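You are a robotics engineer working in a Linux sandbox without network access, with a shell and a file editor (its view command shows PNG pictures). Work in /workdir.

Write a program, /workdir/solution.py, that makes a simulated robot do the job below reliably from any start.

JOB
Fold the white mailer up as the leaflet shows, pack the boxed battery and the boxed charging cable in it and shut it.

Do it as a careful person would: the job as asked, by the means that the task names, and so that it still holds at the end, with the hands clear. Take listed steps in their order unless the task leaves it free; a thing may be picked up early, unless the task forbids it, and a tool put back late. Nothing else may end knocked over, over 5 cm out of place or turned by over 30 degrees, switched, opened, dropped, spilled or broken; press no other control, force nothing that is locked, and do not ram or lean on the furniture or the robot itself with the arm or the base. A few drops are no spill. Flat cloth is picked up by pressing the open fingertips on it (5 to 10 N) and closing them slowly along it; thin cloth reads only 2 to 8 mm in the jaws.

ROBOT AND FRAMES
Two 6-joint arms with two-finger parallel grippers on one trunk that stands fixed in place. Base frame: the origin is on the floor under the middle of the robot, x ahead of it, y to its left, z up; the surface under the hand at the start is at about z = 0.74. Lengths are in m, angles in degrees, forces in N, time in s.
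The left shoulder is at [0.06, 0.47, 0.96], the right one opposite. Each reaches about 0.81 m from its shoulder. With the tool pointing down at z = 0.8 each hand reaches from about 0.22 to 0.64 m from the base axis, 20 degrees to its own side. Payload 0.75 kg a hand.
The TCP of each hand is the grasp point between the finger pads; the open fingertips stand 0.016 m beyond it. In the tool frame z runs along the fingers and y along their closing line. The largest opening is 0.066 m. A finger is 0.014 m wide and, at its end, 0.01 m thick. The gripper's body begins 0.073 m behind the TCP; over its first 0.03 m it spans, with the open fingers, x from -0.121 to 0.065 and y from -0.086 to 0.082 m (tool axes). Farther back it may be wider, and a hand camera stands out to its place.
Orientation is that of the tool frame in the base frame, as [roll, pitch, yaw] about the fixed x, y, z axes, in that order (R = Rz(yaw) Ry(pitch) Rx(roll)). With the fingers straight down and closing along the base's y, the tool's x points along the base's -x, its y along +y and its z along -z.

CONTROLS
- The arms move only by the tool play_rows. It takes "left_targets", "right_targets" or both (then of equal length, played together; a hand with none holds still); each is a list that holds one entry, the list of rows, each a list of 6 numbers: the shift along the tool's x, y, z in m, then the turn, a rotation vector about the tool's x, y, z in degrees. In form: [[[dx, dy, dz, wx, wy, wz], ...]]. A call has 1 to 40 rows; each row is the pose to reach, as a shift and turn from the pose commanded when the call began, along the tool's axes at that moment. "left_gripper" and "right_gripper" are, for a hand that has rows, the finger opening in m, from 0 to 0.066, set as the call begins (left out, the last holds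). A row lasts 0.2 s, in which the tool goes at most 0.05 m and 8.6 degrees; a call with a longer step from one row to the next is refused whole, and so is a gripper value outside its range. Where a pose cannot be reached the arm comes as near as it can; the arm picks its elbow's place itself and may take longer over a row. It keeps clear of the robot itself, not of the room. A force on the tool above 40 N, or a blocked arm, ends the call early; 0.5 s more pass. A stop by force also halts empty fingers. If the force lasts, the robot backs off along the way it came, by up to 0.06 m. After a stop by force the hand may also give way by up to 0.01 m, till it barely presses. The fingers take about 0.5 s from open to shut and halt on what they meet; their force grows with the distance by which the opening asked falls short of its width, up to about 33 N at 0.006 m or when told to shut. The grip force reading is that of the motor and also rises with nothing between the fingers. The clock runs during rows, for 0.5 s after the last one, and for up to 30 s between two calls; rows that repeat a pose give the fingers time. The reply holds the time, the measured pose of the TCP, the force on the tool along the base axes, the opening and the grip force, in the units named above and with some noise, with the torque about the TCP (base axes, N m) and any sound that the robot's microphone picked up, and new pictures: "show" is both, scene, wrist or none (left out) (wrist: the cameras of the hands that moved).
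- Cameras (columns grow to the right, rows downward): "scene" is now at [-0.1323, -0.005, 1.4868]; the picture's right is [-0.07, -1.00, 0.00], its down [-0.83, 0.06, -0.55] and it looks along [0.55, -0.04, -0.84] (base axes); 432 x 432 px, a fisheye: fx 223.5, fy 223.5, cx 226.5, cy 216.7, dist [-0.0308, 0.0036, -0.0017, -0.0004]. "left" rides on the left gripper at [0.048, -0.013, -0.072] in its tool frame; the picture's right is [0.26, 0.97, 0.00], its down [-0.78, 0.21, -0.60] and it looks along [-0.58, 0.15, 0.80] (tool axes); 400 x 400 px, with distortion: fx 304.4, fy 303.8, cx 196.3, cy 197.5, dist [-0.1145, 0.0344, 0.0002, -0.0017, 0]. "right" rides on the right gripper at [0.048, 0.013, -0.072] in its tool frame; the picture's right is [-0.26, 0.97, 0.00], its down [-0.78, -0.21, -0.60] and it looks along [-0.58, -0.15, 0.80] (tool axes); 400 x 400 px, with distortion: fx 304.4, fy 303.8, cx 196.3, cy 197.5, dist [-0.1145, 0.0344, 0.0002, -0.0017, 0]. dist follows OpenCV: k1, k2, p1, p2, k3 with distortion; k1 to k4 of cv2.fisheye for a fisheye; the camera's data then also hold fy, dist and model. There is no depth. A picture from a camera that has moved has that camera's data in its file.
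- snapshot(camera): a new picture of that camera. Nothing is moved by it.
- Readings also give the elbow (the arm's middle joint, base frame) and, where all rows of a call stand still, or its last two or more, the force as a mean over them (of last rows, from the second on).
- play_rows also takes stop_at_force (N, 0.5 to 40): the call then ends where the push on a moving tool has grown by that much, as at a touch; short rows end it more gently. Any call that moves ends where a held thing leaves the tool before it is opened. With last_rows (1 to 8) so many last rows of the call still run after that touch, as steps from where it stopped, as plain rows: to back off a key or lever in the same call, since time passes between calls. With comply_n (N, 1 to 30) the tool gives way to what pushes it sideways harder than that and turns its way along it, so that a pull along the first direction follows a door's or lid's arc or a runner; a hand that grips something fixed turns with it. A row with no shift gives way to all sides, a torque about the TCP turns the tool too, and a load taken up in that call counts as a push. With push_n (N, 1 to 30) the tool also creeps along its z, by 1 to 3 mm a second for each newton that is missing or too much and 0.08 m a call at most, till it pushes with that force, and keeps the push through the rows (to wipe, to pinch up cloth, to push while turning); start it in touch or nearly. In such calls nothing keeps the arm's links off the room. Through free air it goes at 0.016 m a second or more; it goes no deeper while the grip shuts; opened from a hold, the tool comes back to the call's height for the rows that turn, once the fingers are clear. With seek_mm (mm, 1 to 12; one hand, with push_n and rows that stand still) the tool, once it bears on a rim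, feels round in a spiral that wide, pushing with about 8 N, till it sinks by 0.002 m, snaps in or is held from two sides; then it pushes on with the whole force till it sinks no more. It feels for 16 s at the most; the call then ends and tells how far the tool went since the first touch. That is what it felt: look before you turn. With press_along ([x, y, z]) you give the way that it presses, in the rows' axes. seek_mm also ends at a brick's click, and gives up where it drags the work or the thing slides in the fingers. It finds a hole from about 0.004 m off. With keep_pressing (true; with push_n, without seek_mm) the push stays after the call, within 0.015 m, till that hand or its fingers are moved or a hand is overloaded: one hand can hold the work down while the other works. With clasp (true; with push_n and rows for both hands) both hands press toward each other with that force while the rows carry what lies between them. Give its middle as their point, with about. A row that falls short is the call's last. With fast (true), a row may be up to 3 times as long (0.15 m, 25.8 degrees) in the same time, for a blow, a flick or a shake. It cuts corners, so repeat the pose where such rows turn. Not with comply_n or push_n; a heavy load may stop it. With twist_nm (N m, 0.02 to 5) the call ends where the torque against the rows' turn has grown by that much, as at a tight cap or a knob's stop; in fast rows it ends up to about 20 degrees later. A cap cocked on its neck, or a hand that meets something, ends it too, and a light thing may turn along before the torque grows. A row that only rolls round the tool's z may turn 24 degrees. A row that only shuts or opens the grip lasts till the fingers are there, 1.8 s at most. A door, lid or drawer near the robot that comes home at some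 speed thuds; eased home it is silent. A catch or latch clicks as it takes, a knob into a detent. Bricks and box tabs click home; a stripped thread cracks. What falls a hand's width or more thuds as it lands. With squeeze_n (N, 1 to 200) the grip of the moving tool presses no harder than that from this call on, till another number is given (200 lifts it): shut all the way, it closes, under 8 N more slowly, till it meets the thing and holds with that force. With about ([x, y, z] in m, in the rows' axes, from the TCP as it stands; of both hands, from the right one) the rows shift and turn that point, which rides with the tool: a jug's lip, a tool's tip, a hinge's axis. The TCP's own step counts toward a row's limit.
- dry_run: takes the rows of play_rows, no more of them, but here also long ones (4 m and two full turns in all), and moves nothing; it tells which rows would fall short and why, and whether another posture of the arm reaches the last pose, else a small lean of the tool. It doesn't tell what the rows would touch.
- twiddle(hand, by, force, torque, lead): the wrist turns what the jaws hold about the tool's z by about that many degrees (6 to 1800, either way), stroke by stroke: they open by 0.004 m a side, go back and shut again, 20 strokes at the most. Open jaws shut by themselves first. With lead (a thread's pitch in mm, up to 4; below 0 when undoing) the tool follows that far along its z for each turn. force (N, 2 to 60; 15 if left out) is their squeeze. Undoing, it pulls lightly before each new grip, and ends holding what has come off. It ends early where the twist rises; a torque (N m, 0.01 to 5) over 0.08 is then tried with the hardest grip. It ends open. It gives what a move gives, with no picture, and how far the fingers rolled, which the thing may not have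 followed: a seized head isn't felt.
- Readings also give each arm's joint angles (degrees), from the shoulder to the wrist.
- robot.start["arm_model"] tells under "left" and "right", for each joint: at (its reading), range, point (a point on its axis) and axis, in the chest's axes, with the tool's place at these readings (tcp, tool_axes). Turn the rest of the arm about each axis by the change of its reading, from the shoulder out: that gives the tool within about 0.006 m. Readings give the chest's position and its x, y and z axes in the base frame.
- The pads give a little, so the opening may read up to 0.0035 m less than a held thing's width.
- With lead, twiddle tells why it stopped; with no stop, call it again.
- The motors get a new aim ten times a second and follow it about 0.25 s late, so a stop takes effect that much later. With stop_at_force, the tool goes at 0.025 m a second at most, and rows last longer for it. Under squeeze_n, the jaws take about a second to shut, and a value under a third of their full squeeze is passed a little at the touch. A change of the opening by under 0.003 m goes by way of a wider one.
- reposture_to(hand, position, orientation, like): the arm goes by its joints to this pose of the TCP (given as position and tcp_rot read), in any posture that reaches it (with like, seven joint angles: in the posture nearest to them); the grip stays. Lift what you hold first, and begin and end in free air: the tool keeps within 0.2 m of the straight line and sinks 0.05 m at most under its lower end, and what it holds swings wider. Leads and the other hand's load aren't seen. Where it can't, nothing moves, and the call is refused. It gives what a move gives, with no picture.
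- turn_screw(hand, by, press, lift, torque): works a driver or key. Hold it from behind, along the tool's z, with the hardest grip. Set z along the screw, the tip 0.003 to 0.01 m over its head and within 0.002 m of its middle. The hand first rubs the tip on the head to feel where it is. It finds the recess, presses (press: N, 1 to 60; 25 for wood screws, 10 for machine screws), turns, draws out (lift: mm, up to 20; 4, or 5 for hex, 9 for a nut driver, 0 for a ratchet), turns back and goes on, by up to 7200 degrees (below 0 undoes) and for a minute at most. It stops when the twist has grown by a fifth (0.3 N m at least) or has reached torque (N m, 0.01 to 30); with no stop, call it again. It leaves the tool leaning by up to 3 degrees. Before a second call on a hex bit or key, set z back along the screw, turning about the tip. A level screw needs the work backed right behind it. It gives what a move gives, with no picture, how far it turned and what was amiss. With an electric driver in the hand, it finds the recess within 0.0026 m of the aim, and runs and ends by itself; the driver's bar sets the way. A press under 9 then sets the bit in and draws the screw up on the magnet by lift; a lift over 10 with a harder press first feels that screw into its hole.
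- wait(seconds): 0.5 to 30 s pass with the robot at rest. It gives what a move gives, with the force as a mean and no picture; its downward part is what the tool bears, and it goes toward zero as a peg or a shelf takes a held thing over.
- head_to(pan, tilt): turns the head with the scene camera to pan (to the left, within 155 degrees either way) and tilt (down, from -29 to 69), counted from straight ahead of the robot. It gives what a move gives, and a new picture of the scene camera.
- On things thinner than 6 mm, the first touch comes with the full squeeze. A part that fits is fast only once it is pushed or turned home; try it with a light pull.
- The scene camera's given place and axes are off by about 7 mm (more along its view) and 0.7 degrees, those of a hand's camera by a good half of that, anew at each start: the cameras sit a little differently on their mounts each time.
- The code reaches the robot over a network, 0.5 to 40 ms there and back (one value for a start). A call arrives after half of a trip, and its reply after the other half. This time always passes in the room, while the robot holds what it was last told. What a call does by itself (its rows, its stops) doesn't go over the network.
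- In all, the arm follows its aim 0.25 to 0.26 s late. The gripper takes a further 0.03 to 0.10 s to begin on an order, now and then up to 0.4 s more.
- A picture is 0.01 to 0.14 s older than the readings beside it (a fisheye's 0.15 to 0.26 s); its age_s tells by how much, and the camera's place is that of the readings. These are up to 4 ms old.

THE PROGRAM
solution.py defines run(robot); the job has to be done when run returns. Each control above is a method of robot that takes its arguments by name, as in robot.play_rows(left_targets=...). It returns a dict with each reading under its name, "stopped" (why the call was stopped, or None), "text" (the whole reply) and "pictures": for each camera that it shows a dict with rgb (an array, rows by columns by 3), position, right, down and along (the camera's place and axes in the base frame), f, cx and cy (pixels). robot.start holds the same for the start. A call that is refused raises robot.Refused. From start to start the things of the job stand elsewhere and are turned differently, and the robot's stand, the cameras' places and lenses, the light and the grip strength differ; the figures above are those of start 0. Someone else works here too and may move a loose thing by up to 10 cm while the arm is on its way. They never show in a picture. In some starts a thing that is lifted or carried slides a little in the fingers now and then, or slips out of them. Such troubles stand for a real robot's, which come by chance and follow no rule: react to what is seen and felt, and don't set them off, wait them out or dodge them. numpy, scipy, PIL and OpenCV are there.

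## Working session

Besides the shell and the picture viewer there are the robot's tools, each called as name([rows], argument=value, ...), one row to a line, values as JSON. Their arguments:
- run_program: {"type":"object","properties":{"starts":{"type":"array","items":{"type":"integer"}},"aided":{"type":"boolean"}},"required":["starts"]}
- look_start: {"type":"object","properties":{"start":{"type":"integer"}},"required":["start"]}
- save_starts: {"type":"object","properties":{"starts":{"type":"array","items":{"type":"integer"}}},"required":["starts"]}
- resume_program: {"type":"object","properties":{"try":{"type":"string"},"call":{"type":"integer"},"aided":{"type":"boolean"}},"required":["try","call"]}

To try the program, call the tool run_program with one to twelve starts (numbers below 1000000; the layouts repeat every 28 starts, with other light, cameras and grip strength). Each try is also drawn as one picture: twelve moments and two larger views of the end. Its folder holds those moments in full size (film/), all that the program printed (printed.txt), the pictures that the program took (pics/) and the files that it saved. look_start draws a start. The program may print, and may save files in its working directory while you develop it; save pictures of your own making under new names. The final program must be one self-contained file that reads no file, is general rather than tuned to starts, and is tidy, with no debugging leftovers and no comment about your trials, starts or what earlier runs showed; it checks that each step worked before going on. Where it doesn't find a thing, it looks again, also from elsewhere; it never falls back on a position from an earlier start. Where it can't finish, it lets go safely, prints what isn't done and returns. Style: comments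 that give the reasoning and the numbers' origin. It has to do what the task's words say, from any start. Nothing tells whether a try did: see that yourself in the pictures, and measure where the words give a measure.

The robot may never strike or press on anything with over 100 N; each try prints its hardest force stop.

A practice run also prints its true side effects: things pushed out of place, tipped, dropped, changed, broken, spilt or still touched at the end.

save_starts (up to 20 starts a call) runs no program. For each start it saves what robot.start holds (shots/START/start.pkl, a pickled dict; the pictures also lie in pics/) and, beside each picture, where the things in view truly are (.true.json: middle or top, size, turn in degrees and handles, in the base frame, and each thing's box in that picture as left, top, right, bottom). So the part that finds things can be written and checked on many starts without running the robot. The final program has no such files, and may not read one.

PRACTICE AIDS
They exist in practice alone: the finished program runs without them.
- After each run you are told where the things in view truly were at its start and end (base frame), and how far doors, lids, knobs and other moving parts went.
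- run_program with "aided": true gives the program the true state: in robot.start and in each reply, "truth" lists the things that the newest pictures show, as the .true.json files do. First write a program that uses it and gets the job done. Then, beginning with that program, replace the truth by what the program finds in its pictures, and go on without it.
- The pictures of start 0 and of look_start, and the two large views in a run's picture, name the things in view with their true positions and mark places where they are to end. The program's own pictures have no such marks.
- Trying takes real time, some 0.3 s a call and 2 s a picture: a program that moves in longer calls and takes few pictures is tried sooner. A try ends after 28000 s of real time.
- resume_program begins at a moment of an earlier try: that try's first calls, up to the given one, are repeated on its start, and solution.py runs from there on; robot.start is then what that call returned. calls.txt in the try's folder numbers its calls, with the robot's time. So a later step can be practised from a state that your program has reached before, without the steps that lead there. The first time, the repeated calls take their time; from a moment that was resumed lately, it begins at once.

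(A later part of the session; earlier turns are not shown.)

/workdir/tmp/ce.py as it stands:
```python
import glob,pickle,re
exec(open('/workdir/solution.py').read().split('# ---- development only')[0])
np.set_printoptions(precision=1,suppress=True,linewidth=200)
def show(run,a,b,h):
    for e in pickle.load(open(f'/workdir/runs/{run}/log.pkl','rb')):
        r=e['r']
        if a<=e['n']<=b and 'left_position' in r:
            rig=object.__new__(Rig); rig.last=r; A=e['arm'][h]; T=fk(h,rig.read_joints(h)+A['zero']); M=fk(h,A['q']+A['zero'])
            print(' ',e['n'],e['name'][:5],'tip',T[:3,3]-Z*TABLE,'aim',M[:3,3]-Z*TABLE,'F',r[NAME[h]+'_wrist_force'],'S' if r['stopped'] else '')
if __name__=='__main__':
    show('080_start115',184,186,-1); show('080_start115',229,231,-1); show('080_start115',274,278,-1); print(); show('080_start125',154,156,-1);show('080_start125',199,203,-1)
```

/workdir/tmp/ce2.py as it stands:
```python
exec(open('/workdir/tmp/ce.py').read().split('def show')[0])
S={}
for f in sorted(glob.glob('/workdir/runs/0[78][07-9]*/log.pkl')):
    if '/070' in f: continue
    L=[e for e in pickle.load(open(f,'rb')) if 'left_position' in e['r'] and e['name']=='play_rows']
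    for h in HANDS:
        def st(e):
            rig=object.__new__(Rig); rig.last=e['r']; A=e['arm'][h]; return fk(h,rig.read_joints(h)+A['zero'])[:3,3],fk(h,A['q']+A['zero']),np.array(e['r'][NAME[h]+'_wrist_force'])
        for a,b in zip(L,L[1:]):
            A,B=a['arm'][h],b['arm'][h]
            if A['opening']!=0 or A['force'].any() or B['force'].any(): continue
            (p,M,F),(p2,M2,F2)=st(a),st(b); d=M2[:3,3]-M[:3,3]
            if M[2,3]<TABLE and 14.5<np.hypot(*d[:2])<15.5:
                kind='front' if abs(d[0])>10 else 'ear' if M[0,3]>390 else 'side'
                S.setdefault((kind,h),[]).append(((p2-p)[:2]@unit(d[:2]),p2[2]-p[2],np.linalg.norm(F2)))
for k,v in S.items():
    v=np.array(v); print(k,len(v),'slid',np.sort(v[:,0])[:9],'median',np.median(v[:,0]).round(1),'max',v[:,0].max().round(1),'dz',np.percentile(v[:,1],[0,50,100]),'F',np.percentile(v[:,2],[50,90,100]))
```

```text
truly, at the start (base frame, m): white mailer middle [0.335, 0.02, 0.741], turned -86.0 degrees; boxed battery middle [0.378, -0.295, 0.748], turned -40.0 degrees; white mailer inside top [0.339, 0.02, 0.742], turned -86.0 degrees; boxed charging cable middle [0.254, 0.341, 0.749], turned 105.0 degrees; white mailer left back ear middle [0.409, 0.137, 0.741], turned to 0.0 degrees (shut 90.0, open 0.0); white mailer left inner wall middle [0.324, 0.202, 0.741], turned to 0.0 degrees (shut 90.0, open 0.0); white mailer left wall top middle [0.326, 0.171, 0.741], turned to 0.0 degrees (shut 90.0, open 0.0); white mailer left outer wall middle [0.328, 0.14, 0.741], turned to -0.0 degrees (shut 90.0, open 0.0); white mailer left lid wing middle [0.494, 0.134, 0.741], turned to 0.0 degrees (shut 90.0, open 0.0); white mailer right wall top middle [0.345, -0.131, 0.741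], turned to 0.0 degrees (shut 90.0, open 0.0); white mailer right inner wall middle [0.347, -0.162, 0.741], turned to 0.0 degrees (shut 90.0, open 0.0); white mailer right outer wall middle [0.343, -0.1, 0.741], turned to -0.0 degrees (shut 90.0, open 0.0); white mailer right front ear middle [0.262, -0.097, 0.741], turned to -0.0 degrees (shut 90.0, open 0.0); white mailer right back ear middle [0.423, -0.087, 0.741], turned to 0.0 degrees (shut 90.0, open 0.0); white mailer left front ear middle [0.248, 0.126, 0.741], turned to -0.0 degrees (shut 90.0, open 0.0); white mailer back wall middle [0.418, 0.025, 0.741], turned to -0.0 degrees (shut 90.0, open 0.0)
truly, at the end (base frame, m): white mailer middle [0.427, -0.11, 0.741], turned -90.0 degrees; boxed battery middle [0.431, -0.156, 0.75], turned 91.0 degrees; white mailer inside top [0.431, -0.11, 0.742], turned -90.0 degrees; boxed charging cable middle [0.418, -0.05, 0.751], turned -89.0 degrees; replacement screen middle [0.305, -0.483, 0.754], turned -90.0 degrees; purple phone middle [0.305, -0.575, 0.757], turned -90.0 degrees; pressure plate middle [0.465, -0.483, 0.757], turned -90.0 degrees; white mailer right lid wing middle [0.489, -0.214, 0.852], turned to 0.0 degrees (shut 90.0, open 0.0); phone board middle [0.385, -0.575, 0.746], turned -90.0 degrees; folded blue t-shirt middle [0.405, 0.596, 0.769], turned -89.0 degrees; white mailer right front ear middle [0.398, -0.199, 0.768], turned to 89.5 degrees (shut 90.0, open 0.0); folded blue t-shirt middle [0.411, 0.588, 0.749], turned -91.0 degrees; white mailer right outer wall middle [0.428, -0.201, 0.77], turned to 89.5 degrees (shut 90.0, open 0.0); white mailer right inner wall middle [0.428, -0.196, 0.771], turned to 90.2 degrees (shut 90.0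, open 0.0); foam pad middle [0.465, -0.575, 0.755], turned -90.0 degrees; bed pad middle [0.305, -0.667, 0.755], turned -90.0 degrees
truly, parts that move: white mailer left back ear turns from 90 (shut) to 0 (open) degrees: 0 at the start, -72 to 146.4 on the way, 89.4 at the end; white mailer left inner wall turns from 90 (shut) to 0 (open) degrees: 0 at the start, 0 to 108.5 on the way, 89.3 at the end; white mailer left wall top turns from 90 (shut) to 0 (open) degrees: 0 at the start, -0.1 to 103.2 on the way, 90 at the end; white mailer left outer wall turns from 90 (shut) to 0 (open) degrees: -0 at the start, -0.2 to 90.5 on the way, 89.5 at the end; white mailer left lid wing turns from 90 (shut) to 0 (open) degrees: 0 at the start, 0 to 4.2 on the way, 1.1 at the end; white mailer right wall top turns from 90 (shut) to 0 (open) degrees: 0 at the start, -1.1 to 101.4 on the way, 89.7 at the end; white mailer right inner wall turns from 90 (shut) to 0 (open) degrees: 0 at the start, 0 to 108.7 on the way, 90.2 at the end; white mailer right outer wall turns from 90 (shut) to 0 (open) degrees: -0 at the start, -3.6 to 90.5 on the way, 89.5 at the end
Trying to pack the cable: the cable could not be picked up.
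Trying to pack the cable: the cable is not to be seen.
Trying to pack the cable: the cable is not to be seen.

start 141: the program ran to its end; ended at 1094 s after 516 calls; force stops 0; side effects: none; picture: runs/081_start141/film.png
truly, at the start (base frame, m): white mailer middle [0.297, -0.115, 0.741], turned -110.0 degrees; boxed battery middle [0.449, -0.423, 0.748], turned -97.0 degrees; white mailer inside top [0.301, -0.116, 0.742], turned -110.0 degrees; boxed charging cable middle [0.31, 0.158, 0.749], turned 93.0 degrees; white mailer left front ear middle [0.26, 0.018, 0.741], turned to -0.0 degrees (shut 90.0, open 0.0); white mailer left wall top middle [0.35, 0.027, 0.741], turned to 0.0 degrees (shut 90.0, open 0.0); white mailer left inner wall middle [0.361, 0.056, 0.741], turned to 0.0 degrees (shut 90.0, open 0.0); white mailer left outer wall middle [0.339, -0.002, 0.741], turned to -0.0 degrees (shut 90.0, open 0.0); white mailer right lid wing middle [0.416, -0.27, 0.741], turned to 0.0 degrees (shut 90.0, open 0.0); white mailer left back ear middle [0.412, -0.038, 0.741], turned to 0.0 degrees (shut 90.0, open 0.0); white mailer right back ear middle [0.334, -0.248, 0.741], turned to 0.0 degrees (shut 90.0, open 0.0); white mailer front wall middle [0.22, -0.086, 0.741], turned to 0.0 degrees (shut 90.0, open 0.0); white mailer right inner wall middle [0.234, -0.286, 0.741], turned to 0.0 degrees (shut 90.0, open 0.0); white mailer right outer wall middle [0.256, -0.227, 0.741], turned to -0.0 degrees (shut 90.0, open 0.0); white mailer lid middle [0.451, -0.172, 0.741], turned to -0.0 degrees (shut 90.0, open 0.0); white mailer back wall middle [0.375, -0.144, 0.741], turned to -0.0 degrees (shut 90.0, open 0.0)
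truly, at the end (base frame, m): folded blue t-shirt middle [0.405, 0.496, 0.769], turned -89.0 degrees; folded blue t-shirt middle [0.411, 0.488, 0.749], turned -91.0 degrees; replacement screen middle [0.305, -0.583, 0.754], turned -90.0 degrees; pressure plate middle [0.465, -0.583, 0.757], turned -90.0 degrees; purple phone middle [0.305, -0.675, 0.757], turned -90.0 degrees; phone board middle [0.385, -0.675, 0.746], turned -90.0 degrees; white mailer left outer wall middle [0.35, 0.088, 0.77], turned to 89.5 degrees (shut 90.0, open 0.0); white mailer left lid wing middle [0.354, 0.077, 0.777], turned to 94.5 degrees (shut 90.0, open 0.0); white mailer left back ear middle [0.382, 0.085, 0.77], turned to 89.4 degrees (shut 90.0, open 0.0); foam pad middle [0.465, -0.675, 0.755], turned -90.0 degrees; bed pad middle [0.305, -0.767, 0.755], turned -90.0 degrees; white mailer lid middle [0.355, -0.003, 0.799], turned to 93.9 degrees (shut 90.0, open 0.0)
truly, parts that move: white mailer left front ear turns from 90 (shut) to 0 (open) degrees: -0 at the start, -26.9 to 145.9 on the way, 89.5 at the end; white mailer left wall top turns from 90 (shut) to 0 (open) degrees: 0 at the start, 0 to 102.6 on the way, 88.7 at the end; white mailer left inner wall turns from 90 (shut) to 0 (open) degrees: 0 at the start, 0 to 107.9 on the way, 90.6 at the end; white mailer left outer wall turns from 90 (shut) to 0 (open) degrees: -0 at the start, -0.1 to 90.5 on the way, 89.5 at the end; white mailer right lid wing turns from 90 (shut) to 0 (open) degrees: 0 at the start, 0 to 159 on the way, 93 at the end; white mailer left back ear turns from 90 (shut) to 0 (open) degrees: 0 at the start, -72.5 to 146 on the way, 89.4 at the end; white mailer right back ear turns from 90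 (shut) to 0 (open) degrees: 0 at the start, -19.1 to 148.3 on the way, 89.4 at the end; white mailer front wall turns from 90 (shut) to 0 (open) degrees: 0 at the start, 0 to 148.9 on the way, 89.5 at the end

start 156: the program ran to its end; ended at 1031 s after 512 calls; force stops 0; side effects: none; picture: runs/081_start156/film.png
truly, at the start (base frame, m): white mailer middle [0.311, -0.053, 0.741], turned -81.0 degrees; boxed battery middle [0.417, -0.309, 0.748], turned -11.0 degrees; white mailer inside top [0.315, -0.053, 0.742], turned -81.0 degrees; boxed charging cable middle [0.273, 0.239, 0.749], turned 72.0 degrees; white mailer left wall top middle [0.287, 0.096, 0.741], turned to 0.0 degrees (shut 90.0, open 0.0); white mailer left back ear middle [0.373, 0.07, 0.741], turned to 0.0 degrees (shut 90.0, open 0.0); white mailer left outer wall middle [0.292, 0.065, 0.741], turned to -0.0 degrees (shut 90.0, open 0.0); white mailer left inner wall middle [0.282, 0.126, 0.741], turned to 0.0 degrees (shut 90.0, open 0.0); white mailer left lid wing middle [0.458, 0.075, 0.741], turned to 0.0 degrees (shut 90.0, open 0.0); white mailer back wall middle [0.393, -0.04, 0.741], turned to -0.0 degrees (shut 90.0, open 0.0); white mailer right inner wall middle [0.34, -0.233, 0.741], turned to 0.0 degrees (shut 90.0, open 0.0); white mailer lid middle [0.473, -0.028, 0.741], turned to -0.0 degrees (shut 90.0, open 0.0); white mailer right wall top middle [0.335, -0.203, 0.741], turned to 0.0 degrees (shut 90.0, open 0.0); white mailer front wall middle [0.23, -0.066, 0.741], turned to 0.0 degrees (shut 90.0, open 0.0); white mailer right outer wall middle [0.33, -0.172, 0.741], turned to -0.0 degrees (shut 90.0, open 0.0); white mailer right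 back ear middle [0.409, -0.151, 0.741], turned to 0.0 degrees (shut 90.0, open 0.0)
truly, at the end (base frame, m): replacement screen middle [0.305, -0.533, 0.754], turned -90.0 degrees; folded blue t-shirt middle [0.405, 0.546, 0.769], turned -89.0 degrees; folded blue t-shirt middle [0.411, 0.538, 0.749], turned -91.0 degrees; pressure plate middle [0.465, -0.533, 0.757], turned -90.0 degrees; purple phone middle [0.305, -0.625, 0.757], turned -90.0 degrees; phone board middle [0.385, -0.625, 0.746], turned -90.0 degrees; foam pad middle [0.465, -0.625, 0.755], turned -90.0 degrees; white mailer left outer wall middle [0.316, 0.082, 0.77], turned to 89.5 degrees (shut 90.0, open 0.0); bed pad middle [0.305, -0.717, 0.755], turned -90.0 degrees; white mailer left back ear middle [0.348, 0.082, 0.77], turned to 89.4 degrees (shut 90.0, open 0.0); white mailer left lid wing middle [0.321, 0.073, 0.777], turned to 92.3 degrees (shut 90.0, open 0.0); end stop middle [0.43, -0.719, 0.76], turned -90.0 degrees; end stop middle [0.498, -0.719, 0.76], turned -90.0 degrees; white mailer lid middle [0.329, -0.008, 0.798], turned to 94.8 degrees (shut 90.0, open 0.0)
truly, parts that move: white mailer left wall top turns from 90 (shut) to 0 (open) degrees: 0 at the start, -0.4 to 100.9 on the way, 90.4 at the end; white mailer left back ear turns from 90 (shut) to 0 (open) degrees: 0 at the start, -72.8 to 144.3 on the way, 89.4 at the end; white mailer left outer wall turns from 90 (shut) to 0 (open) degrees: -0 at the start, -0.4 to 90.5 on the way, 89.5 at the end; white mailer left inner wall turns from 90 (shut) to 0 (open) degrees: 0 at the start, 0 to 104.4 on the way, 88.8 at the end; white mailer left lid wing turns from 90 (shut) to 0 (open) degrees: 0 at the start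, 0 to 157.6 on the way, 92.3 at the end; white mailer back wall turns from 90 (shut) to 0 (open) degrees: -0 at the start, -0.1 to 102.1 on the way, 85.6 at the end; white mailer right inner wall turns from 90 (shut) to 0 (open) degrees: 0 at the start, 0 to 105.4 on the way, 89.8 at the end; white mailer lid turns from 90 (shut) to 0 (open) degrees: -0 at the start, -1.7 to 94.8 on the way, 94.8 at the end

start 145: the program ran to its end; ended at 962 s after 471 calls; force stops 0; side effects: none; picture: runs/081_start145/film.png
truly, at the start (base frame, m): white mailer middle [0.304, -0.008, 0.741], turned -81.0 degrees; boxed battery middle [0.323, -0.343, 0.748], turned 127.0 degrees; white mailer inside top [0.308, -0.008, 0.742], turned -81.0 degrees; boxed charging cable middle [0.296, 0.302, 0.749], turned 161.0 degrees; white mailer left back ear middle [0.367, 0.114, 0.741], turned to 0.0 degrees (shut 90.0, open 0.0); white mailer right inner wall middle [0.331, -0.188, 0.741], turned to 0.0 degrees (shut 90.0, open 0.0); white mailer left outer wall middle [0.286, 0.11, 0.741], turned to -0.0 degrees (shut 90.0, open 0.0); white mailer right wall top middle [0.326, -0.158, 0.741], turned to 0.0 degrees (shut 90.0, open 0.0); white mailer left wall top middle [0.281, 0.141, 0.741], turned to 0.0 degrees (shut 90.0, open 0.0); white mailer left inner wall middle [0.277, 0.172, 0.741], turned to 0.0 degrees (shut 90.0, open 0.0); white mailer right outer wall middle [0.321, -0.127, 0.741], turned to -0.0 degrees (shut 90.0, open 0.0); white mailer right back ear middle [0.4, -0.107, 0.741], turned to 0.0 degrees (shut 90.0, open 0.0); white mailer back wall middle [0.385, 0.004, 0.741], turned to -0.0 degrees (shut 90.0, open 0.0); white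 mailer left lid wing middle [0.452, 0.119, 0.741], turned to 0.0 degrees (shut 90.0, open 0.0); white mailer left front ear middle [0.207, 0.09, 0.741], turned to -0.0 degrees (shut 90.0, open 0.0); white mailer right front ear middle [0.24, -0.131, 0.741], turned to -0.0 degrees (shut 90.0, open 0.0)
truly, at the end (base frame, m): replacement screen middle [0.305, -0.533, 0.754], turned -90.0 degrees; folded blue t-shirt middle [0.405, 0.546, 0.769], turned -89.0 degrees; folded blue t-shirt middle [0.411, 0.538, 0.749], turned -91.0 degrees; pressure plate middle [0.465, -0.533, 0.757], turned -90.0 degrees; purple phone middle [0.305, -0.625, 0.757], turned -90.0 degrees; phone board middle [0.385, -0.625, 0.746], turned -90.0 degrees; foam pad middle [0.465, -0.625, 0.755], turned -90.0 degrees; white mailer left outer wall middle [0.326, 0.081, 0.77], turned to 89.5 degrees (shut 90.0, open 0.0); white mailer left lid wing middle [0.331, 0.073, 0.777], turned to 89.8 degrees (shut 90.0, open 0.0); white mailer left back ear middle [0.358, 0.082, 0.77], turned to 89.4 degrees (shut 90.0, open 0.0); bed pad middle [0.305, -0.717, 0.755], turned -90.0 degrees; end stop middle [0.43, -0.719, 0.76], turned -90.0 degrees; white mailer lid middle [0.34, -0.009, 0.798], turned to 94.7 degrees (shut 90.0, open 0.0); end stop middle [0.498, -0.719, 0.76], turned -90.0 degrees
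truly, parts that move: white mailer left back ear turns from 90 (shut) to 0 (open) degrees: 0 at the start, -72.4 to 145.7 on the way, 89.4 at the end; white mailer right inner wall turns from 90 (shut) to 0 (open) degrees: 0 at the start, 0 to 104.6 on the way, 89.1 at the end; white mailer left outer wall turns from 90 (shut) to 0 (open) degrees: -0 at the start, -0 to 90.5 on the way, 89.5 at the end; white mailer right wall top turns from 90 (shut) to 0 (open) degrees: 0 at the start, -1 to 102.8 on the way, 90.2 at the end; white mailer left wall top turns from 90 (shut) to 0 (open) degrees: 0 at the start, -0.3 to 101.9 on the way, 88.3 at the end; white mailer left inner wall turns from 90 (shut) to 0 (open) degrees: 0 at the start, 0 to 108.6 on the way, 90.9 at the end; white mailer right outer wall turns from 90 (shut) to 0 (open) degrees: -0 at the start, -3.8 to 90.5 on the way, 89.5 at the end; white mailer right back ear turns from 90 (shut) to 0 (open) degrees: 0 at the start, -18.6 to 149.1 on the way, 89.4 at the end

start 159: the program ran to its end; ended at 1160 s after 610 calls; force stops 0; side effects: none; picture: runs/081_start159/film.png
truly, at the start (base frame, m): white mailer middle [0.347, -0.059, 0.741], turned -66.0 degrees; boxed battery middle [0.391, -0.461, 0.748], turned 129.0 degrees; white mailer inside top [0.351, -0.058, 0.742], turned -66.0 degrees; boxed charging cable middle [0.289, 0.207, 0.749], turned -110.0 degrees; white mailer left back ear middle [0.374, 0.076, 0.741], turned to 0.0 degrees (shut 90.0, open 0.0); white mailer left outer wall middle [0.297, 0.05, 0.741], turned to -0.0 degrees (shut 90.0, open 0.0); white mailer left wall top middle [0.284, 0.078, 0.741], turned to 0.0 degrees (shut 90.0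, open 0.0); white mailer left inner wall middle [0.272, 0.106, 0.741], turned to 0.0 degrees (shut 90.0, open 0.0); white mailer left lid wing middle [0.454, 0.104, 0.741], turned to 0.0 degrees (shut 90.0, open 0.0); white mailer back wall middle [0.422, -0.025, 0.741], turned to -0.0 degrees (shut 90.0, open 0.0); white mailer left front ear middle [0.227, 0.009, 0.741], turned to -0.0 degrees (shut 90.0, open 0.0); white mailer lid middle [0.496, 0.009, 0.741], turned to -0.0 degrees (shut 90.0, open 0.0); white mailer front wall middle [0.272, -0.093, 0.741], turned to 0.0 degrees (shut 90.0, open 0.0); white mailer right front ear middle [0.32, -0.195, 0.741], turned to -0.0 degrees (shut 90.0, open 0.0); white mailer right wall top middle [0.41, -0.197, 0.741], turned to 0.0 degrees (shut 90.0, open 0.0); white mailer right inner wall middle [0.423, -0.225, 0.741], turned to 0.0 degrees (shut 90.0, open 0.0)
truly, at the end (base frame, m): white mailer middle [0.473, 0.047, 0.741], turned -68.0 degrees; boxed battery middle [0.481, 0.011, 0.75], turned -68.0 degrees; white mailer inside top [0.476, 0.049, 0.742], turned -68.0 degrees; boxed charging cable middle [0.466, 0.275, 0.749], turned -90.0 degrees; folded blue t-shirt middle [0.405, 0.496, 0.769], turned -89.0 degrees; folded blue t-shirt middle [0.411, 0.488, 0.749], turned -91.0 degrees; replacement screen middle [0.305, -0.583, 0.754], turned -90.0 degrees; white mailer left lid wing middle [0.49, 0.166, 0.852], turned to 1.1 degrees (shut 90.0, open 0.0); pressure plate middle [0.465, -0.583, 0.757], turned -90.0 degrees; purple phone middle [0.305, -0.675, 0.757], turned -90.0 degrees; white mailer left inner wall middle [0.441, 0.127, 0.771], turned to 89.2 degrees (shut 90.0, open 0.0); phone board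 middle [0.385, -0.675, 0.746], turned -90.0 degrees; foam pad middle [0.465, -0.675, 0.755], turned -90.0 degrees; white mailer tuck flap middle [0.534, 0.072, 0.929], turned to -0.0 degrees (shut 90.0, open 0.0); white mailer lid middle [0.529, 0.07, 0.851], turned to 0.6 degrees (shut 90.0, open 0.0); bed pad middle [0.305, -0.767, 0.755], turned -90.0 degrees
truly, parts that move: white mailer left back ear turns from 90 (shut) to 0 (open) degrees: 0 at the start, -72 to 146.1 on the way, 89.4 at the end; white mailer left outer wall turns from 90 (shut) to 0 (open) degrees: -0 at the start, -0 to 90.5 on the way, 89.5 at the end; white mailer left wall top turns from 90 (shut) to 0 (open) degrees: 0 at the start, 0 to 102.9 on the way, 90.1 at the end; white mailer left inner wall turns from 90 (shut) to 0 (open) degrees: 0 at the start, 0 to 97.7 on the way, 89.2 at the end; white mailer left lid wing turns from 90 (shut) to 0 (open) degrees: 0 at the start, 0 to 4.2 on the way, 1.1 at the end; white mailer back wall turns from 90 (shut) to 0 (open) degrees: -0 at the start, -0.2 to 101 on the way, 85.9 at the end; white mailer left front ear turns from 90 (shut) to 0 (open) degrees: -0 at the start, -23.1 to 150.1 on the way, 89.5 at the end; white mailer lid turns from 90 (shut) to 0 (open) degrees: -0 at the start, -0.4 to 3.2 on the way, 0.6 at the end
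Trying to pack the battery: the battery could not be picked up.
Trying to pack the battery: the battery is not to be seen.
Trying to pack the battery: the battery is not to be seen.

start 150: the program ran to its end; ended at 984 s after 469 calls; force stops 0; side effects: none; picture: runs/081_start150/film.png
truly, at the start (base frame, m): white mailer middle [0.405, -0.083, 0.741], turned -123.0 degrees; boxed battery middle [0.5, -0.357, 0.748], turned 164.0 degrees; white mailer inside top [0.408, -0.085, 0.742], turned -123.0 degrees; boxed charging cable middle [0.536, 0.292, 0.749], turned 81.0 degrees; white mailer right back ear middle [0.412, -0.221, 0.741], turned to 0.0 degrees (shut 90.0, open 0.0); white mailer right lid wing middle [0.487, -0.26, 0.741], turned to 0.0 degrees (shut 90.0, open 0.0); white mailer right inner wall middle [0.306, -0.236, 0.741], turned to 0.0 degrees (shut 90.0, open 0.0); white mailer right outer wall middle [0.339, -0.184, 0.741], turned to -0.0 degrees (shut 90.0, open 0.0); white mailer back wall middle [0.474, -0.128, 0.741], turned to -0.0 degrees (shut 90.0, open 0.0); white mailer lid middle [0.542, -0.172, 0.741], turned to -0.0 degrees (shut 90.0, open 0.0); white mailer right front ear middle [0.276, -0.133, 0.741], turned to -0.0 degrees (shut 90.0, open 0.0); white mailer tuck flap middle [0.608, -0.214, 0.741], turned to -0.0 degrees (shut 90.0, open 0.0); white mailer front wall middle [0.336, -0.039, 0.741], turned to 0.0 degrees (shut 90.0, open 0.0); white mailer left front ear middle [0.397, 0.055, 0.741], turned to -0.0 degrees (shut 90.0, open 0.0); replacement screen middle [0.355, -0.533, 0.754], turned -90.0 degrees; pressure plate middle [0.515, -0.533, 0.757], turned -90.0 degrees
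truly, at the end (base frame, m): white mailer middle [0.426, 0.084, 0.741], turned -94.0 degrees; boxed battery middle [0.417, 0.029, 0.75], turned -94.0 degrees; white mailer inside top [0.43, 0.084, 0.742], turned -94.0 degrees; boxed charging cable middle [0.536, 0.292, 0.749], turned 81.0 degrees; replacement screen middle [0.355, -0.533, 0.754], turned -90.0 degrees; folded blue t-shirt middle [0.455, 0.546, 0.769], turned -89.0 degrees; folded blue t-shirt middle [0.461, 0.538, 0.749], turned -91.0 degrees; white mailer left lid wing middle [0.494, 0.184, 0.852], turned to 1.1 degrees (shut 90.0, open 0.0); white mailer left wall top middle [0.432, 0.173, 0.799], turned to 88.2 degrees (shut 90.0, open 0.0); purple phone middle [0.355, -0.625, 0.757], turned -90.0 degrees; white mailer left inner wall middle [0.432, 0.17, 0.771], turned to 91.1 degrees (shut 90.0, open 0.0); pressure plate middle [0.515, -0.533, 0.757], turned -90.0 degrees; phone board middle [0.435, -0.625, 0.746], turned -90.0 degrees; white mailer tuck flap middle [0.492, 0.08, 0.929], turned to -0.0 degrees (shut 90.0, open 0.0); white mailer front wall middle [0.373, 0.088, 0.77], turned to 89.8 degrees (shut 90.0, open 0.0); foam pad middle [0.515, -0.625, 0.755], turned -90.0 degrees
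truly, parts that move: white mailer right back ear turns from 90 (shut) to 0 (open) degrees: 0 at the start, -20.2 to 147.3 on the way, 89.4 at the end; white mailer right lid wing turns from 90 (shut) to 0 (open) degrees: 0 at the start, 0 to 0.1 on the way, 0.1 at the end; white mailer right inner wall turns from 90 (shut) to 0 (open) degrees: 0 at the start, 0 to 109.2 on the way, 90.5 at the end; white mailer right outer wall turns from 90 (shut) to 0 (open) degrees: -0 at the start, -4 to 90.5 on the way, 89.5 at the end; white mailer back wall turns from 90 (shut) to 0 (open) degrees: -0 at the start, -0.1 to 149.2 on the way, 85.8 at the end; white mailer lid turns from 90 (shut) to 0 (open) degrees: -0 at the start, -0.4 to 3.3 on the way, 0.5 at the end; white mailer right front ear turns from 90 (shut) to 0 (open) degrees: -0 at the start, -20.3 to 149.6 on the way, 89.5 at the end; white mailer tuck flap turns from 90 (shut) to 0 (open) degrees: -0 at the start, -0 to -0 on the way, -0 at the end
Trying to pack the battery: no free way for the right hand.
Trying to pack the battery: no free way for the right hand.
Trying to pack the battery: no free way for the right hand.
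```

```bash
cd /workdir; export OMP_NUM_THREADS=1; for r in 115 153 159 150 141 119 125 121 143 147 156 145; do echo "-- $r"; grep "packed off\|INJECT\|TROUBLE" runs/081_start$r/out.txt | sed -E "s/\('(battery|cable)', \(/\1 /g; s/ [RL][a-z]+=[0-9]+//g" | cut -c1-150 | head -13; done; sed -i "s#0\[78\]\[07-9\]\*#081*#" tmp/ce2.py; sed -i 's/14.5<np.hypot(\*d\[:2\])<15.5/14.5<np.hypot(*d[:2])<17/' tmp/ce2.py; python3 tmp/ce2.py;  grep -h "pass1 ('inner'" runs/081*/out.txt | sed -E 's/.*inner., (-?1)\) sink ([-0-9.]+).*\] \[(.*)\] (.*)/\1 \2 \3 | \4/' | paste - - - 
```

```text
-- 115
T 361 packed off [ 0.2  0.1 -0.7] [-1. -0.  1.] battery [45.4,  0.1, 10. ]), 0) cable [-313.6,   87.4,    9. ]), -4)
INJECT drop:cable:0.7
T 388 packed off [ 0.1  0.2 -0.6] [ 1. -0. -1.] battery [45.2, -0. , 10. ]), 0) cable [-64.7,  -9.7,  25. ]), 3)
T 415 packed off [-5.4 20.4 -2.6] [-0. -0.  0.]  battery [35.2, -3.4, 10. ]), -1) cable [-54.6, -12.4,  11. ]), -3)
T 435 packed off [12.6 -1.4 -3.9] [-2.  1.  0.]  battery [58.2, 11.8, 10. ]), -2) cable [-32.1,   4.9,  11. ]), -4)
T 455 packed off [ 9.  -0.6 -3.7] [-1.  1.  0.]  battery [56.9,  8.8, 10. ]), -2) cable [-34. ,   0.9,  11. ]), -4)
T 475 packed off [11.6 -1.2 -1. ] [-2.  1.  0.]  battery [56.3, 14. , 10. ]), 0) cable [-34.1,   3.3,  11. ]), -1)
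T 495 packed off [12.3 -0.4  0.8] [-2.  1. -0.]  battery [56. , 16.3, 10. ]), 3) cable [-34.2,   2.6,  11. ]), 1)
T 514 packed off [ 7.1 -2.6 -2.1] [-1.  1.  1.]  battery [58.6,  8.9, 10. ]), 0) cable [-32.,  -1.,  11.]), -2)
TROUBLE 518 Failed('the cable could not be picked up') ['<lambda>:1922', 'pack:1884', 'pick:1782']
T 541 packed off [ 8.9 -0.7 -1.6] [-2.  2. -0.]  battery [56.1, 10.4, 10. ]), 0) cable [-34.4,   1.3,  11. ]), -1)
T 561 packed off [ 8.7 -2.7 -3.1] [-1.  1.  1.]  battery [58. ,  9.4, 10. ]), -1) cable [-33.8,   2.9,  11. ]), -3)
TROUBLE 607 Failed('the cable stays in the way') ['bring_home:1318', 'clear_way:1830']
-- 153
T 320 packed off [ 0.4 -0.5 -0.3] [ 0. -0.  1.] battery [46.1,  2.7, 10. ]), 0) cable [-340. ,  -83.5,    9. ]), 14)
INJECT drop:cable:0.8
T 343 packed off [-0.4  0.4 -0.2] [-2. -0. -0.] battery [45.2,  2.1, 10. ]), 0) cable [-61.9,  -9.9,  11. ]), -1)
T 371 packed off [ 11.1 -15.   -0.7] [-1.  1. -0.]  battery [61.2, 13.4, 10. ]), -1) cable [-45.9,   2.8,  11. ]), -1)
T 390 packed off [ 14.2 -16.    1.8] [-0.  0.  0.]  battery [61.6, 18.6, 10. ]), 3) cable [-44.5,   3.3,  11. ]), 2)
T 409 packed off [ 12.5 -14.8  -0.3] [-0.  1.  1.]  battery [61., 15., 10.]), 0) cable [-45.7,   2.8,  11. ]), -1)
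T 428 packed off [ 12.5 -16.4  -1.3] [-1.  0.  0.]  battery [62.2, 13.6, 10. ]), 0) cable [-44.4,   3.3,  11. ]), -1)
T 447 packed off [ 11.4 -15.8  -1. ] [-1.  1.  0.]  battery [61.6, 13. , 10. ]), -1) cable [-44.7,   3. ,  11. ]), -1)
T 466 packed off [ 10.1 -17.7  -1.7] [-1.  0. -1.]  battery [63.7, 11.7, 10. ]), -1) cable [-43.5,   2.5,  11. ]), -2)
T 486 packed off [ 12.2 -16.6   0.4] [-1.  0.  0.]  battery [62.3, 16.2, 10. ]), 1) cable [-43.6,   2.7,  11. ]), 1)
TROUBLE 490 Failed('the cable could not be picked up') ['<lambda>:1922', 'pack:1884', 'pick:1782']
TROUBLE 506 Failed('the cable is not to be seen') ['bring_home:1318', 'clear_way:1822', 'pick:1768', 'sight_item:1665']
TROUBLE 524 Failed('the cable is not to be seen') ['bring_home:1318', 'clear_way:1822', 'pick:1768', 'sight_item:1665']
-- 159
INJECT drop:battery:0.9
T 353 packed off [-1.  -1.1 -0.2] [-1. -1.  1.] battery [37.3, -7.5, 10. ]), 0) cable [-273.2,  120.2,    9. ]), -2)
T 376 packed off [11.5  0.6  1.5] [ 1.  0. -1.]  battery [35.7,  5.9, 10. ]), 2) cable [-273.,  121.,    9.]), -2)
T 395 packed off [8.9 1.5 2.6] [ 1.  1. -2.]  battery [35.4,  4. , 10. ]), 3) cable [-268.5,  117. ,    9. ]), -3)
T 414 packed off [11.6  1.7  3. ] [ 2.  1. -2.]  battery [36. ,  6.9, 10. ]), 4) cable [-260.7,  120. ,    9. ]), -6)
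T 433 packed off [9.2 4.  0.9] [ 2.  1. -0.]  battery [33.7,  4.1, 10. ]), 2) cable [-253.,  122.,    9.]), -9)
T 452 packed off [11.   1.8  1.1] [ 2. -1. -1.]  battery [36.4,  5.5, 10. ]), 1) cable [-246.9,  117.6,    9. ]), -11)
T 471 packed off [10.7  5.   1.1] [ 1. -1. -1.]  battery [34.,  6., 10.]), 1) cable [-243.4,  111. ,    9. ]), -12)
T 492 packed off [12.8  1.8 -0.1] [ 2. -0. -2.]  battery [36.9,  6.8, 10. ]), 0) cable [-237.2,  104.3,    9. ]), -13)
TROUBLE 496 Failed('the battery could not be picked up') ['<lambda>:1922', 'pack:1884', 'pick:1782']
T 518 packed off [11.2  3.   2. ] [ 1. -0. -1.]  battery [36.4,  6.7, 10. ]), 3) cable [-236.7,   90.6,    9. ]), -13)
T 537 packed off [10.   4.7  3.4] [ 0.  0. -0.]  battery [34.7,  7. , 10. ]), 4) cable [-231.5,   87.6,    9. ]), -15)
T 558 packed off [9.9 5.8 2. ] [ 1. -0.  1.]  battery [34.9,  6. , 10. ]), 2) cable [-222.8,   89.9,    9. ]), -19)
-- 150
INJECT drop:battery:0.8
T 324 packed off [ 0.2  0.5 -0.6] [ 1.  1. -0.] battery [56. , -5.5, 10. ]), -1) cable [-301.4,  174.9,    9. ]), -8)
T 347 packed off [12.4 15.1 -2.1] [ 1.  0. -2.] battery [41. ,  4.6, 10. ]), -2) cable [-301.2,  175.2,    9. ]), -8)
T 366 packed off [10.9 15.2 -0.2] [ 1.  0. -2.]  battery [40.6,  4.6, 10. ]), -1) cable [-289.8,  157.5,    9. ]), -7)
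T 385 packed off [12.3 15.3 -1.1] [ 1. -0. -1.]  battery [40.4,  5.2, 10. ]), -1) cable [-274. ,  148.9,    9. ]), -7)
T 404 packed off [12.8 16.5 -0.3] [ 1. -0. -1.]  battery [39.2,  7. , 10. ]), -1) cable [-259.4,  136.8,    9. ]), -7)
T 423 packed off [11.5 15.4 -0.3] [ 1. -0.  0.]  battery [40.6,  5.2, 10. ]), 0) cable [-242.4,  126.1,    9. ]), -7)
T 442 packed off [14.  15.2 -2.4] [1. 1. 1.]  battery [39.9,  5.7, 10. ]), -2) cable [-226.2,  117.5,    9. ]), -7)
TROUBLE 448 Failed('no free way for the right hand') ['<lambda>:1922', 'pack:1884', 'pick:1769', 'hover:1688', 'travel:995']
TROUBLE 456 Failed('no free way for the right hand') ['bring_home:1318', 'clear_way:1822', 'pick:1769', 'hover:1688', 'travel:995']
TROUBLE 464 Failed('no free way for the right hand') ['bring_home:1318', 'clear_way:1822', 'pick:1769', 'hover:1688', 'travel:995']
-- 141
T 369 packed off [ 0.1 -0.6 -0.4] [-1.  1.  2.] battery [46. ,  1.5, 10. ]), 1) cable [-219. ,  134.7,    9. ]), 1)
T 403 packed off [ 0.7  0.5 -0.1] [1. 0. 0.] battery [45.8,  2.3, 10. ]), 1) cable [-29.3,   5.8,  11. ]), 0)
T 516 packed off [ 0.  -1.  -0.2]  battery [47.5,  0.6, 10. ]), 1)
-- 119
T 363 packed off [ 1.8 -0.9 -0.5] [ 1. -1.  0.] battery [48.9,  7.3, 10. ]), 8) cable [-252.9,  168.6,    9. ]), -10)
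T 392 packed off [ 2.   2.8 -0.5] [-0. -0. -0.]  battery [45.4,  7.5, 10. ]), 8) cable [-30.6,   3.9,  11. ]), 0)
T 600 packed off [ 2.2 -0.9 -1. ] 
-- 125
T 345 packed off [ 0.1 -1.1 -0.5] [-1. -0.  1.] battery [48.5,  1.3, 10. ]), -1) cable [-337.6,  -82.5,    9. ]), 14)
T 375 packed off [-0.7  0.3 -0.2] [-1. -2.  1.]  battery [47. ,  0.8, 10. ]), -1) cable [-29. ,   2.2,  11. ]), 0)
T 488 packed off [-0.2 -1.1 -0. ]  battery [48.7,  1.1, 10. ]), -1)
-- 121
T 341 packed off [-1.  -1.  -0.4] [-1. -1.  1.] battery [47. ,  0.9, 10. ]), 1) cable [-330.3, -103.7,    9. ]), 67)
T 361 packed off [-0.3  1.5  0. ] [-2. -0. -0.]  battery [44.5,  1.6, 10. ]), 1) cable [-311.2,  -42.2,    9. ]), 67)
T 388 packed off [ 0.1  1.6 -0. ] [-1.  0.  1.]  battery [44.5,  2.2, 10. ]), 1) cable [-28.7,   4.5,  11. ]), 0)
T 501 packed off [-0.4 -0.8 -0.4] 
-- 143
T 360 packed off [ 0.5 -0.4 -0.6] [ 0. -1.  0.] battery [46.1,  2.8, 10. ]), 1) cable [-317.4,   79.6,    9. ]), -3)
T 394 packed off [-0.9  1.7 -0.4] [-2. -0.  2.]  battery [44. ,  1.7, 10. ]), 1) cable [-31.1,   1.3,  11. ]), 0)
T 507 packed off [ 1.  -0.3 -0.2] 
-- 147
T 355 packed off [ 2.  -0.6 -0.7] [1. 1. 1.] battery [48.5,  4.9, 10. ]), -1) cable [-260.,  158.,    9.]), -9)
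T 390 packed off [ 2.9  2.1 -0.7] [-1.  1. -0.]  battery [45.9,  5.7, 10. ]), -1) cable [-33.1,   3.8,  11. ]), -1)
T 512 packed off [ 4.6 -1.  -0.7] 
-- 156
T 366 packed off [ 1.  -1.8  0.2] [ 1. -1.  1.] battery [50. ,  5.5, 10. ]), 2) cable [-336.,  -24.,    9.]), -2)
T 399 packed off [0.1 1.6 0.2] [-1. -1.  1.]  battery [46.5,  4.9, 10. ]), 2) cable [-31.8,   0.7,  11. ]), 0)
T 512 packed off [ 0.7 -1.3  0.5] 
-- 145
INJECT drop:battery:0.72
T 314 packed off [-0.6 -0.3  0.2] [-0. -1. -2.] battery [14.2,  1.3, 10. ]), -7) cable [-305.1,  -35.6,    9. ]), 69)
T 324 packed off [-0.1 -0.2  0.2] [ 0. -0. -1.]  battery [14.1,  1.8, 10. ]), -7) cable [-305.2,  -35.2,    9. ]), 69)
T 356 packed off [-1.1  1.9  0.6] [0. 0. 0.]  battery [12.,  1., 10.]), -7) cable [10. ,  4.1, 27. ]), 0)
T 471 packed off [ 0.9 -0.5  0.2] 
('ear', -1) 12 slid [7.5 7.8 8.2 8.3 8.3 8.5 9.  9.3 9.4] median 8.7 max 10.7 dz [0.  0.2 0.5] F [26.6 28.3 28.6]
('side', -1) 12 slid [ 4.5  4.7  6.7  7.7  8.   8.   9.9  9.9 10.6] median 9.0 max 11.1 dz [-0.1  0.4  0.6] F [22.7 27.8 30.1]
('side', 1) 12 slid [ 6.7  7.1  7.2  7.9  8.1  8.9  9.8  9.8 10.4] median 9.4 max 12.4 dz [0.  0.2 0.6] F [22.2 24.8 24.9]
-1 1.1 -6.  2.  1. | Lt=14 Li=22	1 1.1 5. 2. 1. | Rt=15 Ri=22	-1 1.3 -7.  0. -2. | Lt=14 Li=19
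1 2.5  6.  2. -0. | Rt=14 Ri=22	-1 0.6 -7.  1. -1. | Lt=14 Li=19	1 2.0  6.  0. -0. | Rt=15 Ri=20
-1 1.2 -5.  2.  1. | Lt=15 Li=21	1 1.2  6.  1. -0. | Rt=15 Ri=20	-1 2.0 -6.  2.  0. | Lt=14 Li=21
1 1.3 6. 3. 0. | Rt=14 Ri=22	-1 1.4 -6.  2. -0. | Lt=15 Li=20	1 1.5 6. 2. 1. | Rt=14 Ri=22
-1 1.7 -5.  2.  1. | Lt=14 Li=21	1 1.2 6. 2. 2. | Rt=15 Ri=23	-1 1.6 -5.  2.  0. | Lt=15 Li=22
1 1.0 5. 1. 0. | Rt=15 Ri=21	-1 1.0 -6.  1. -1. | Lt=15 Li=20	1 1.9  6.  1. -1. | Rt=14 Ri=20
-1 1.5 -6.  1. -1. | Lt=15 Li=20	1 0.9 5. 1. 1. | Rt=14 Ri=22	-1 1.7 -5.  1.  0. | Lt=15 Li=20
1 1.5 5. 1. 1. | Rt=15 Ri=21	-1 0.8 -6.  1.  1. | Lt=15 Li=21	1 1.1  7.  2. -0. | Rt=14 Ri=23
```

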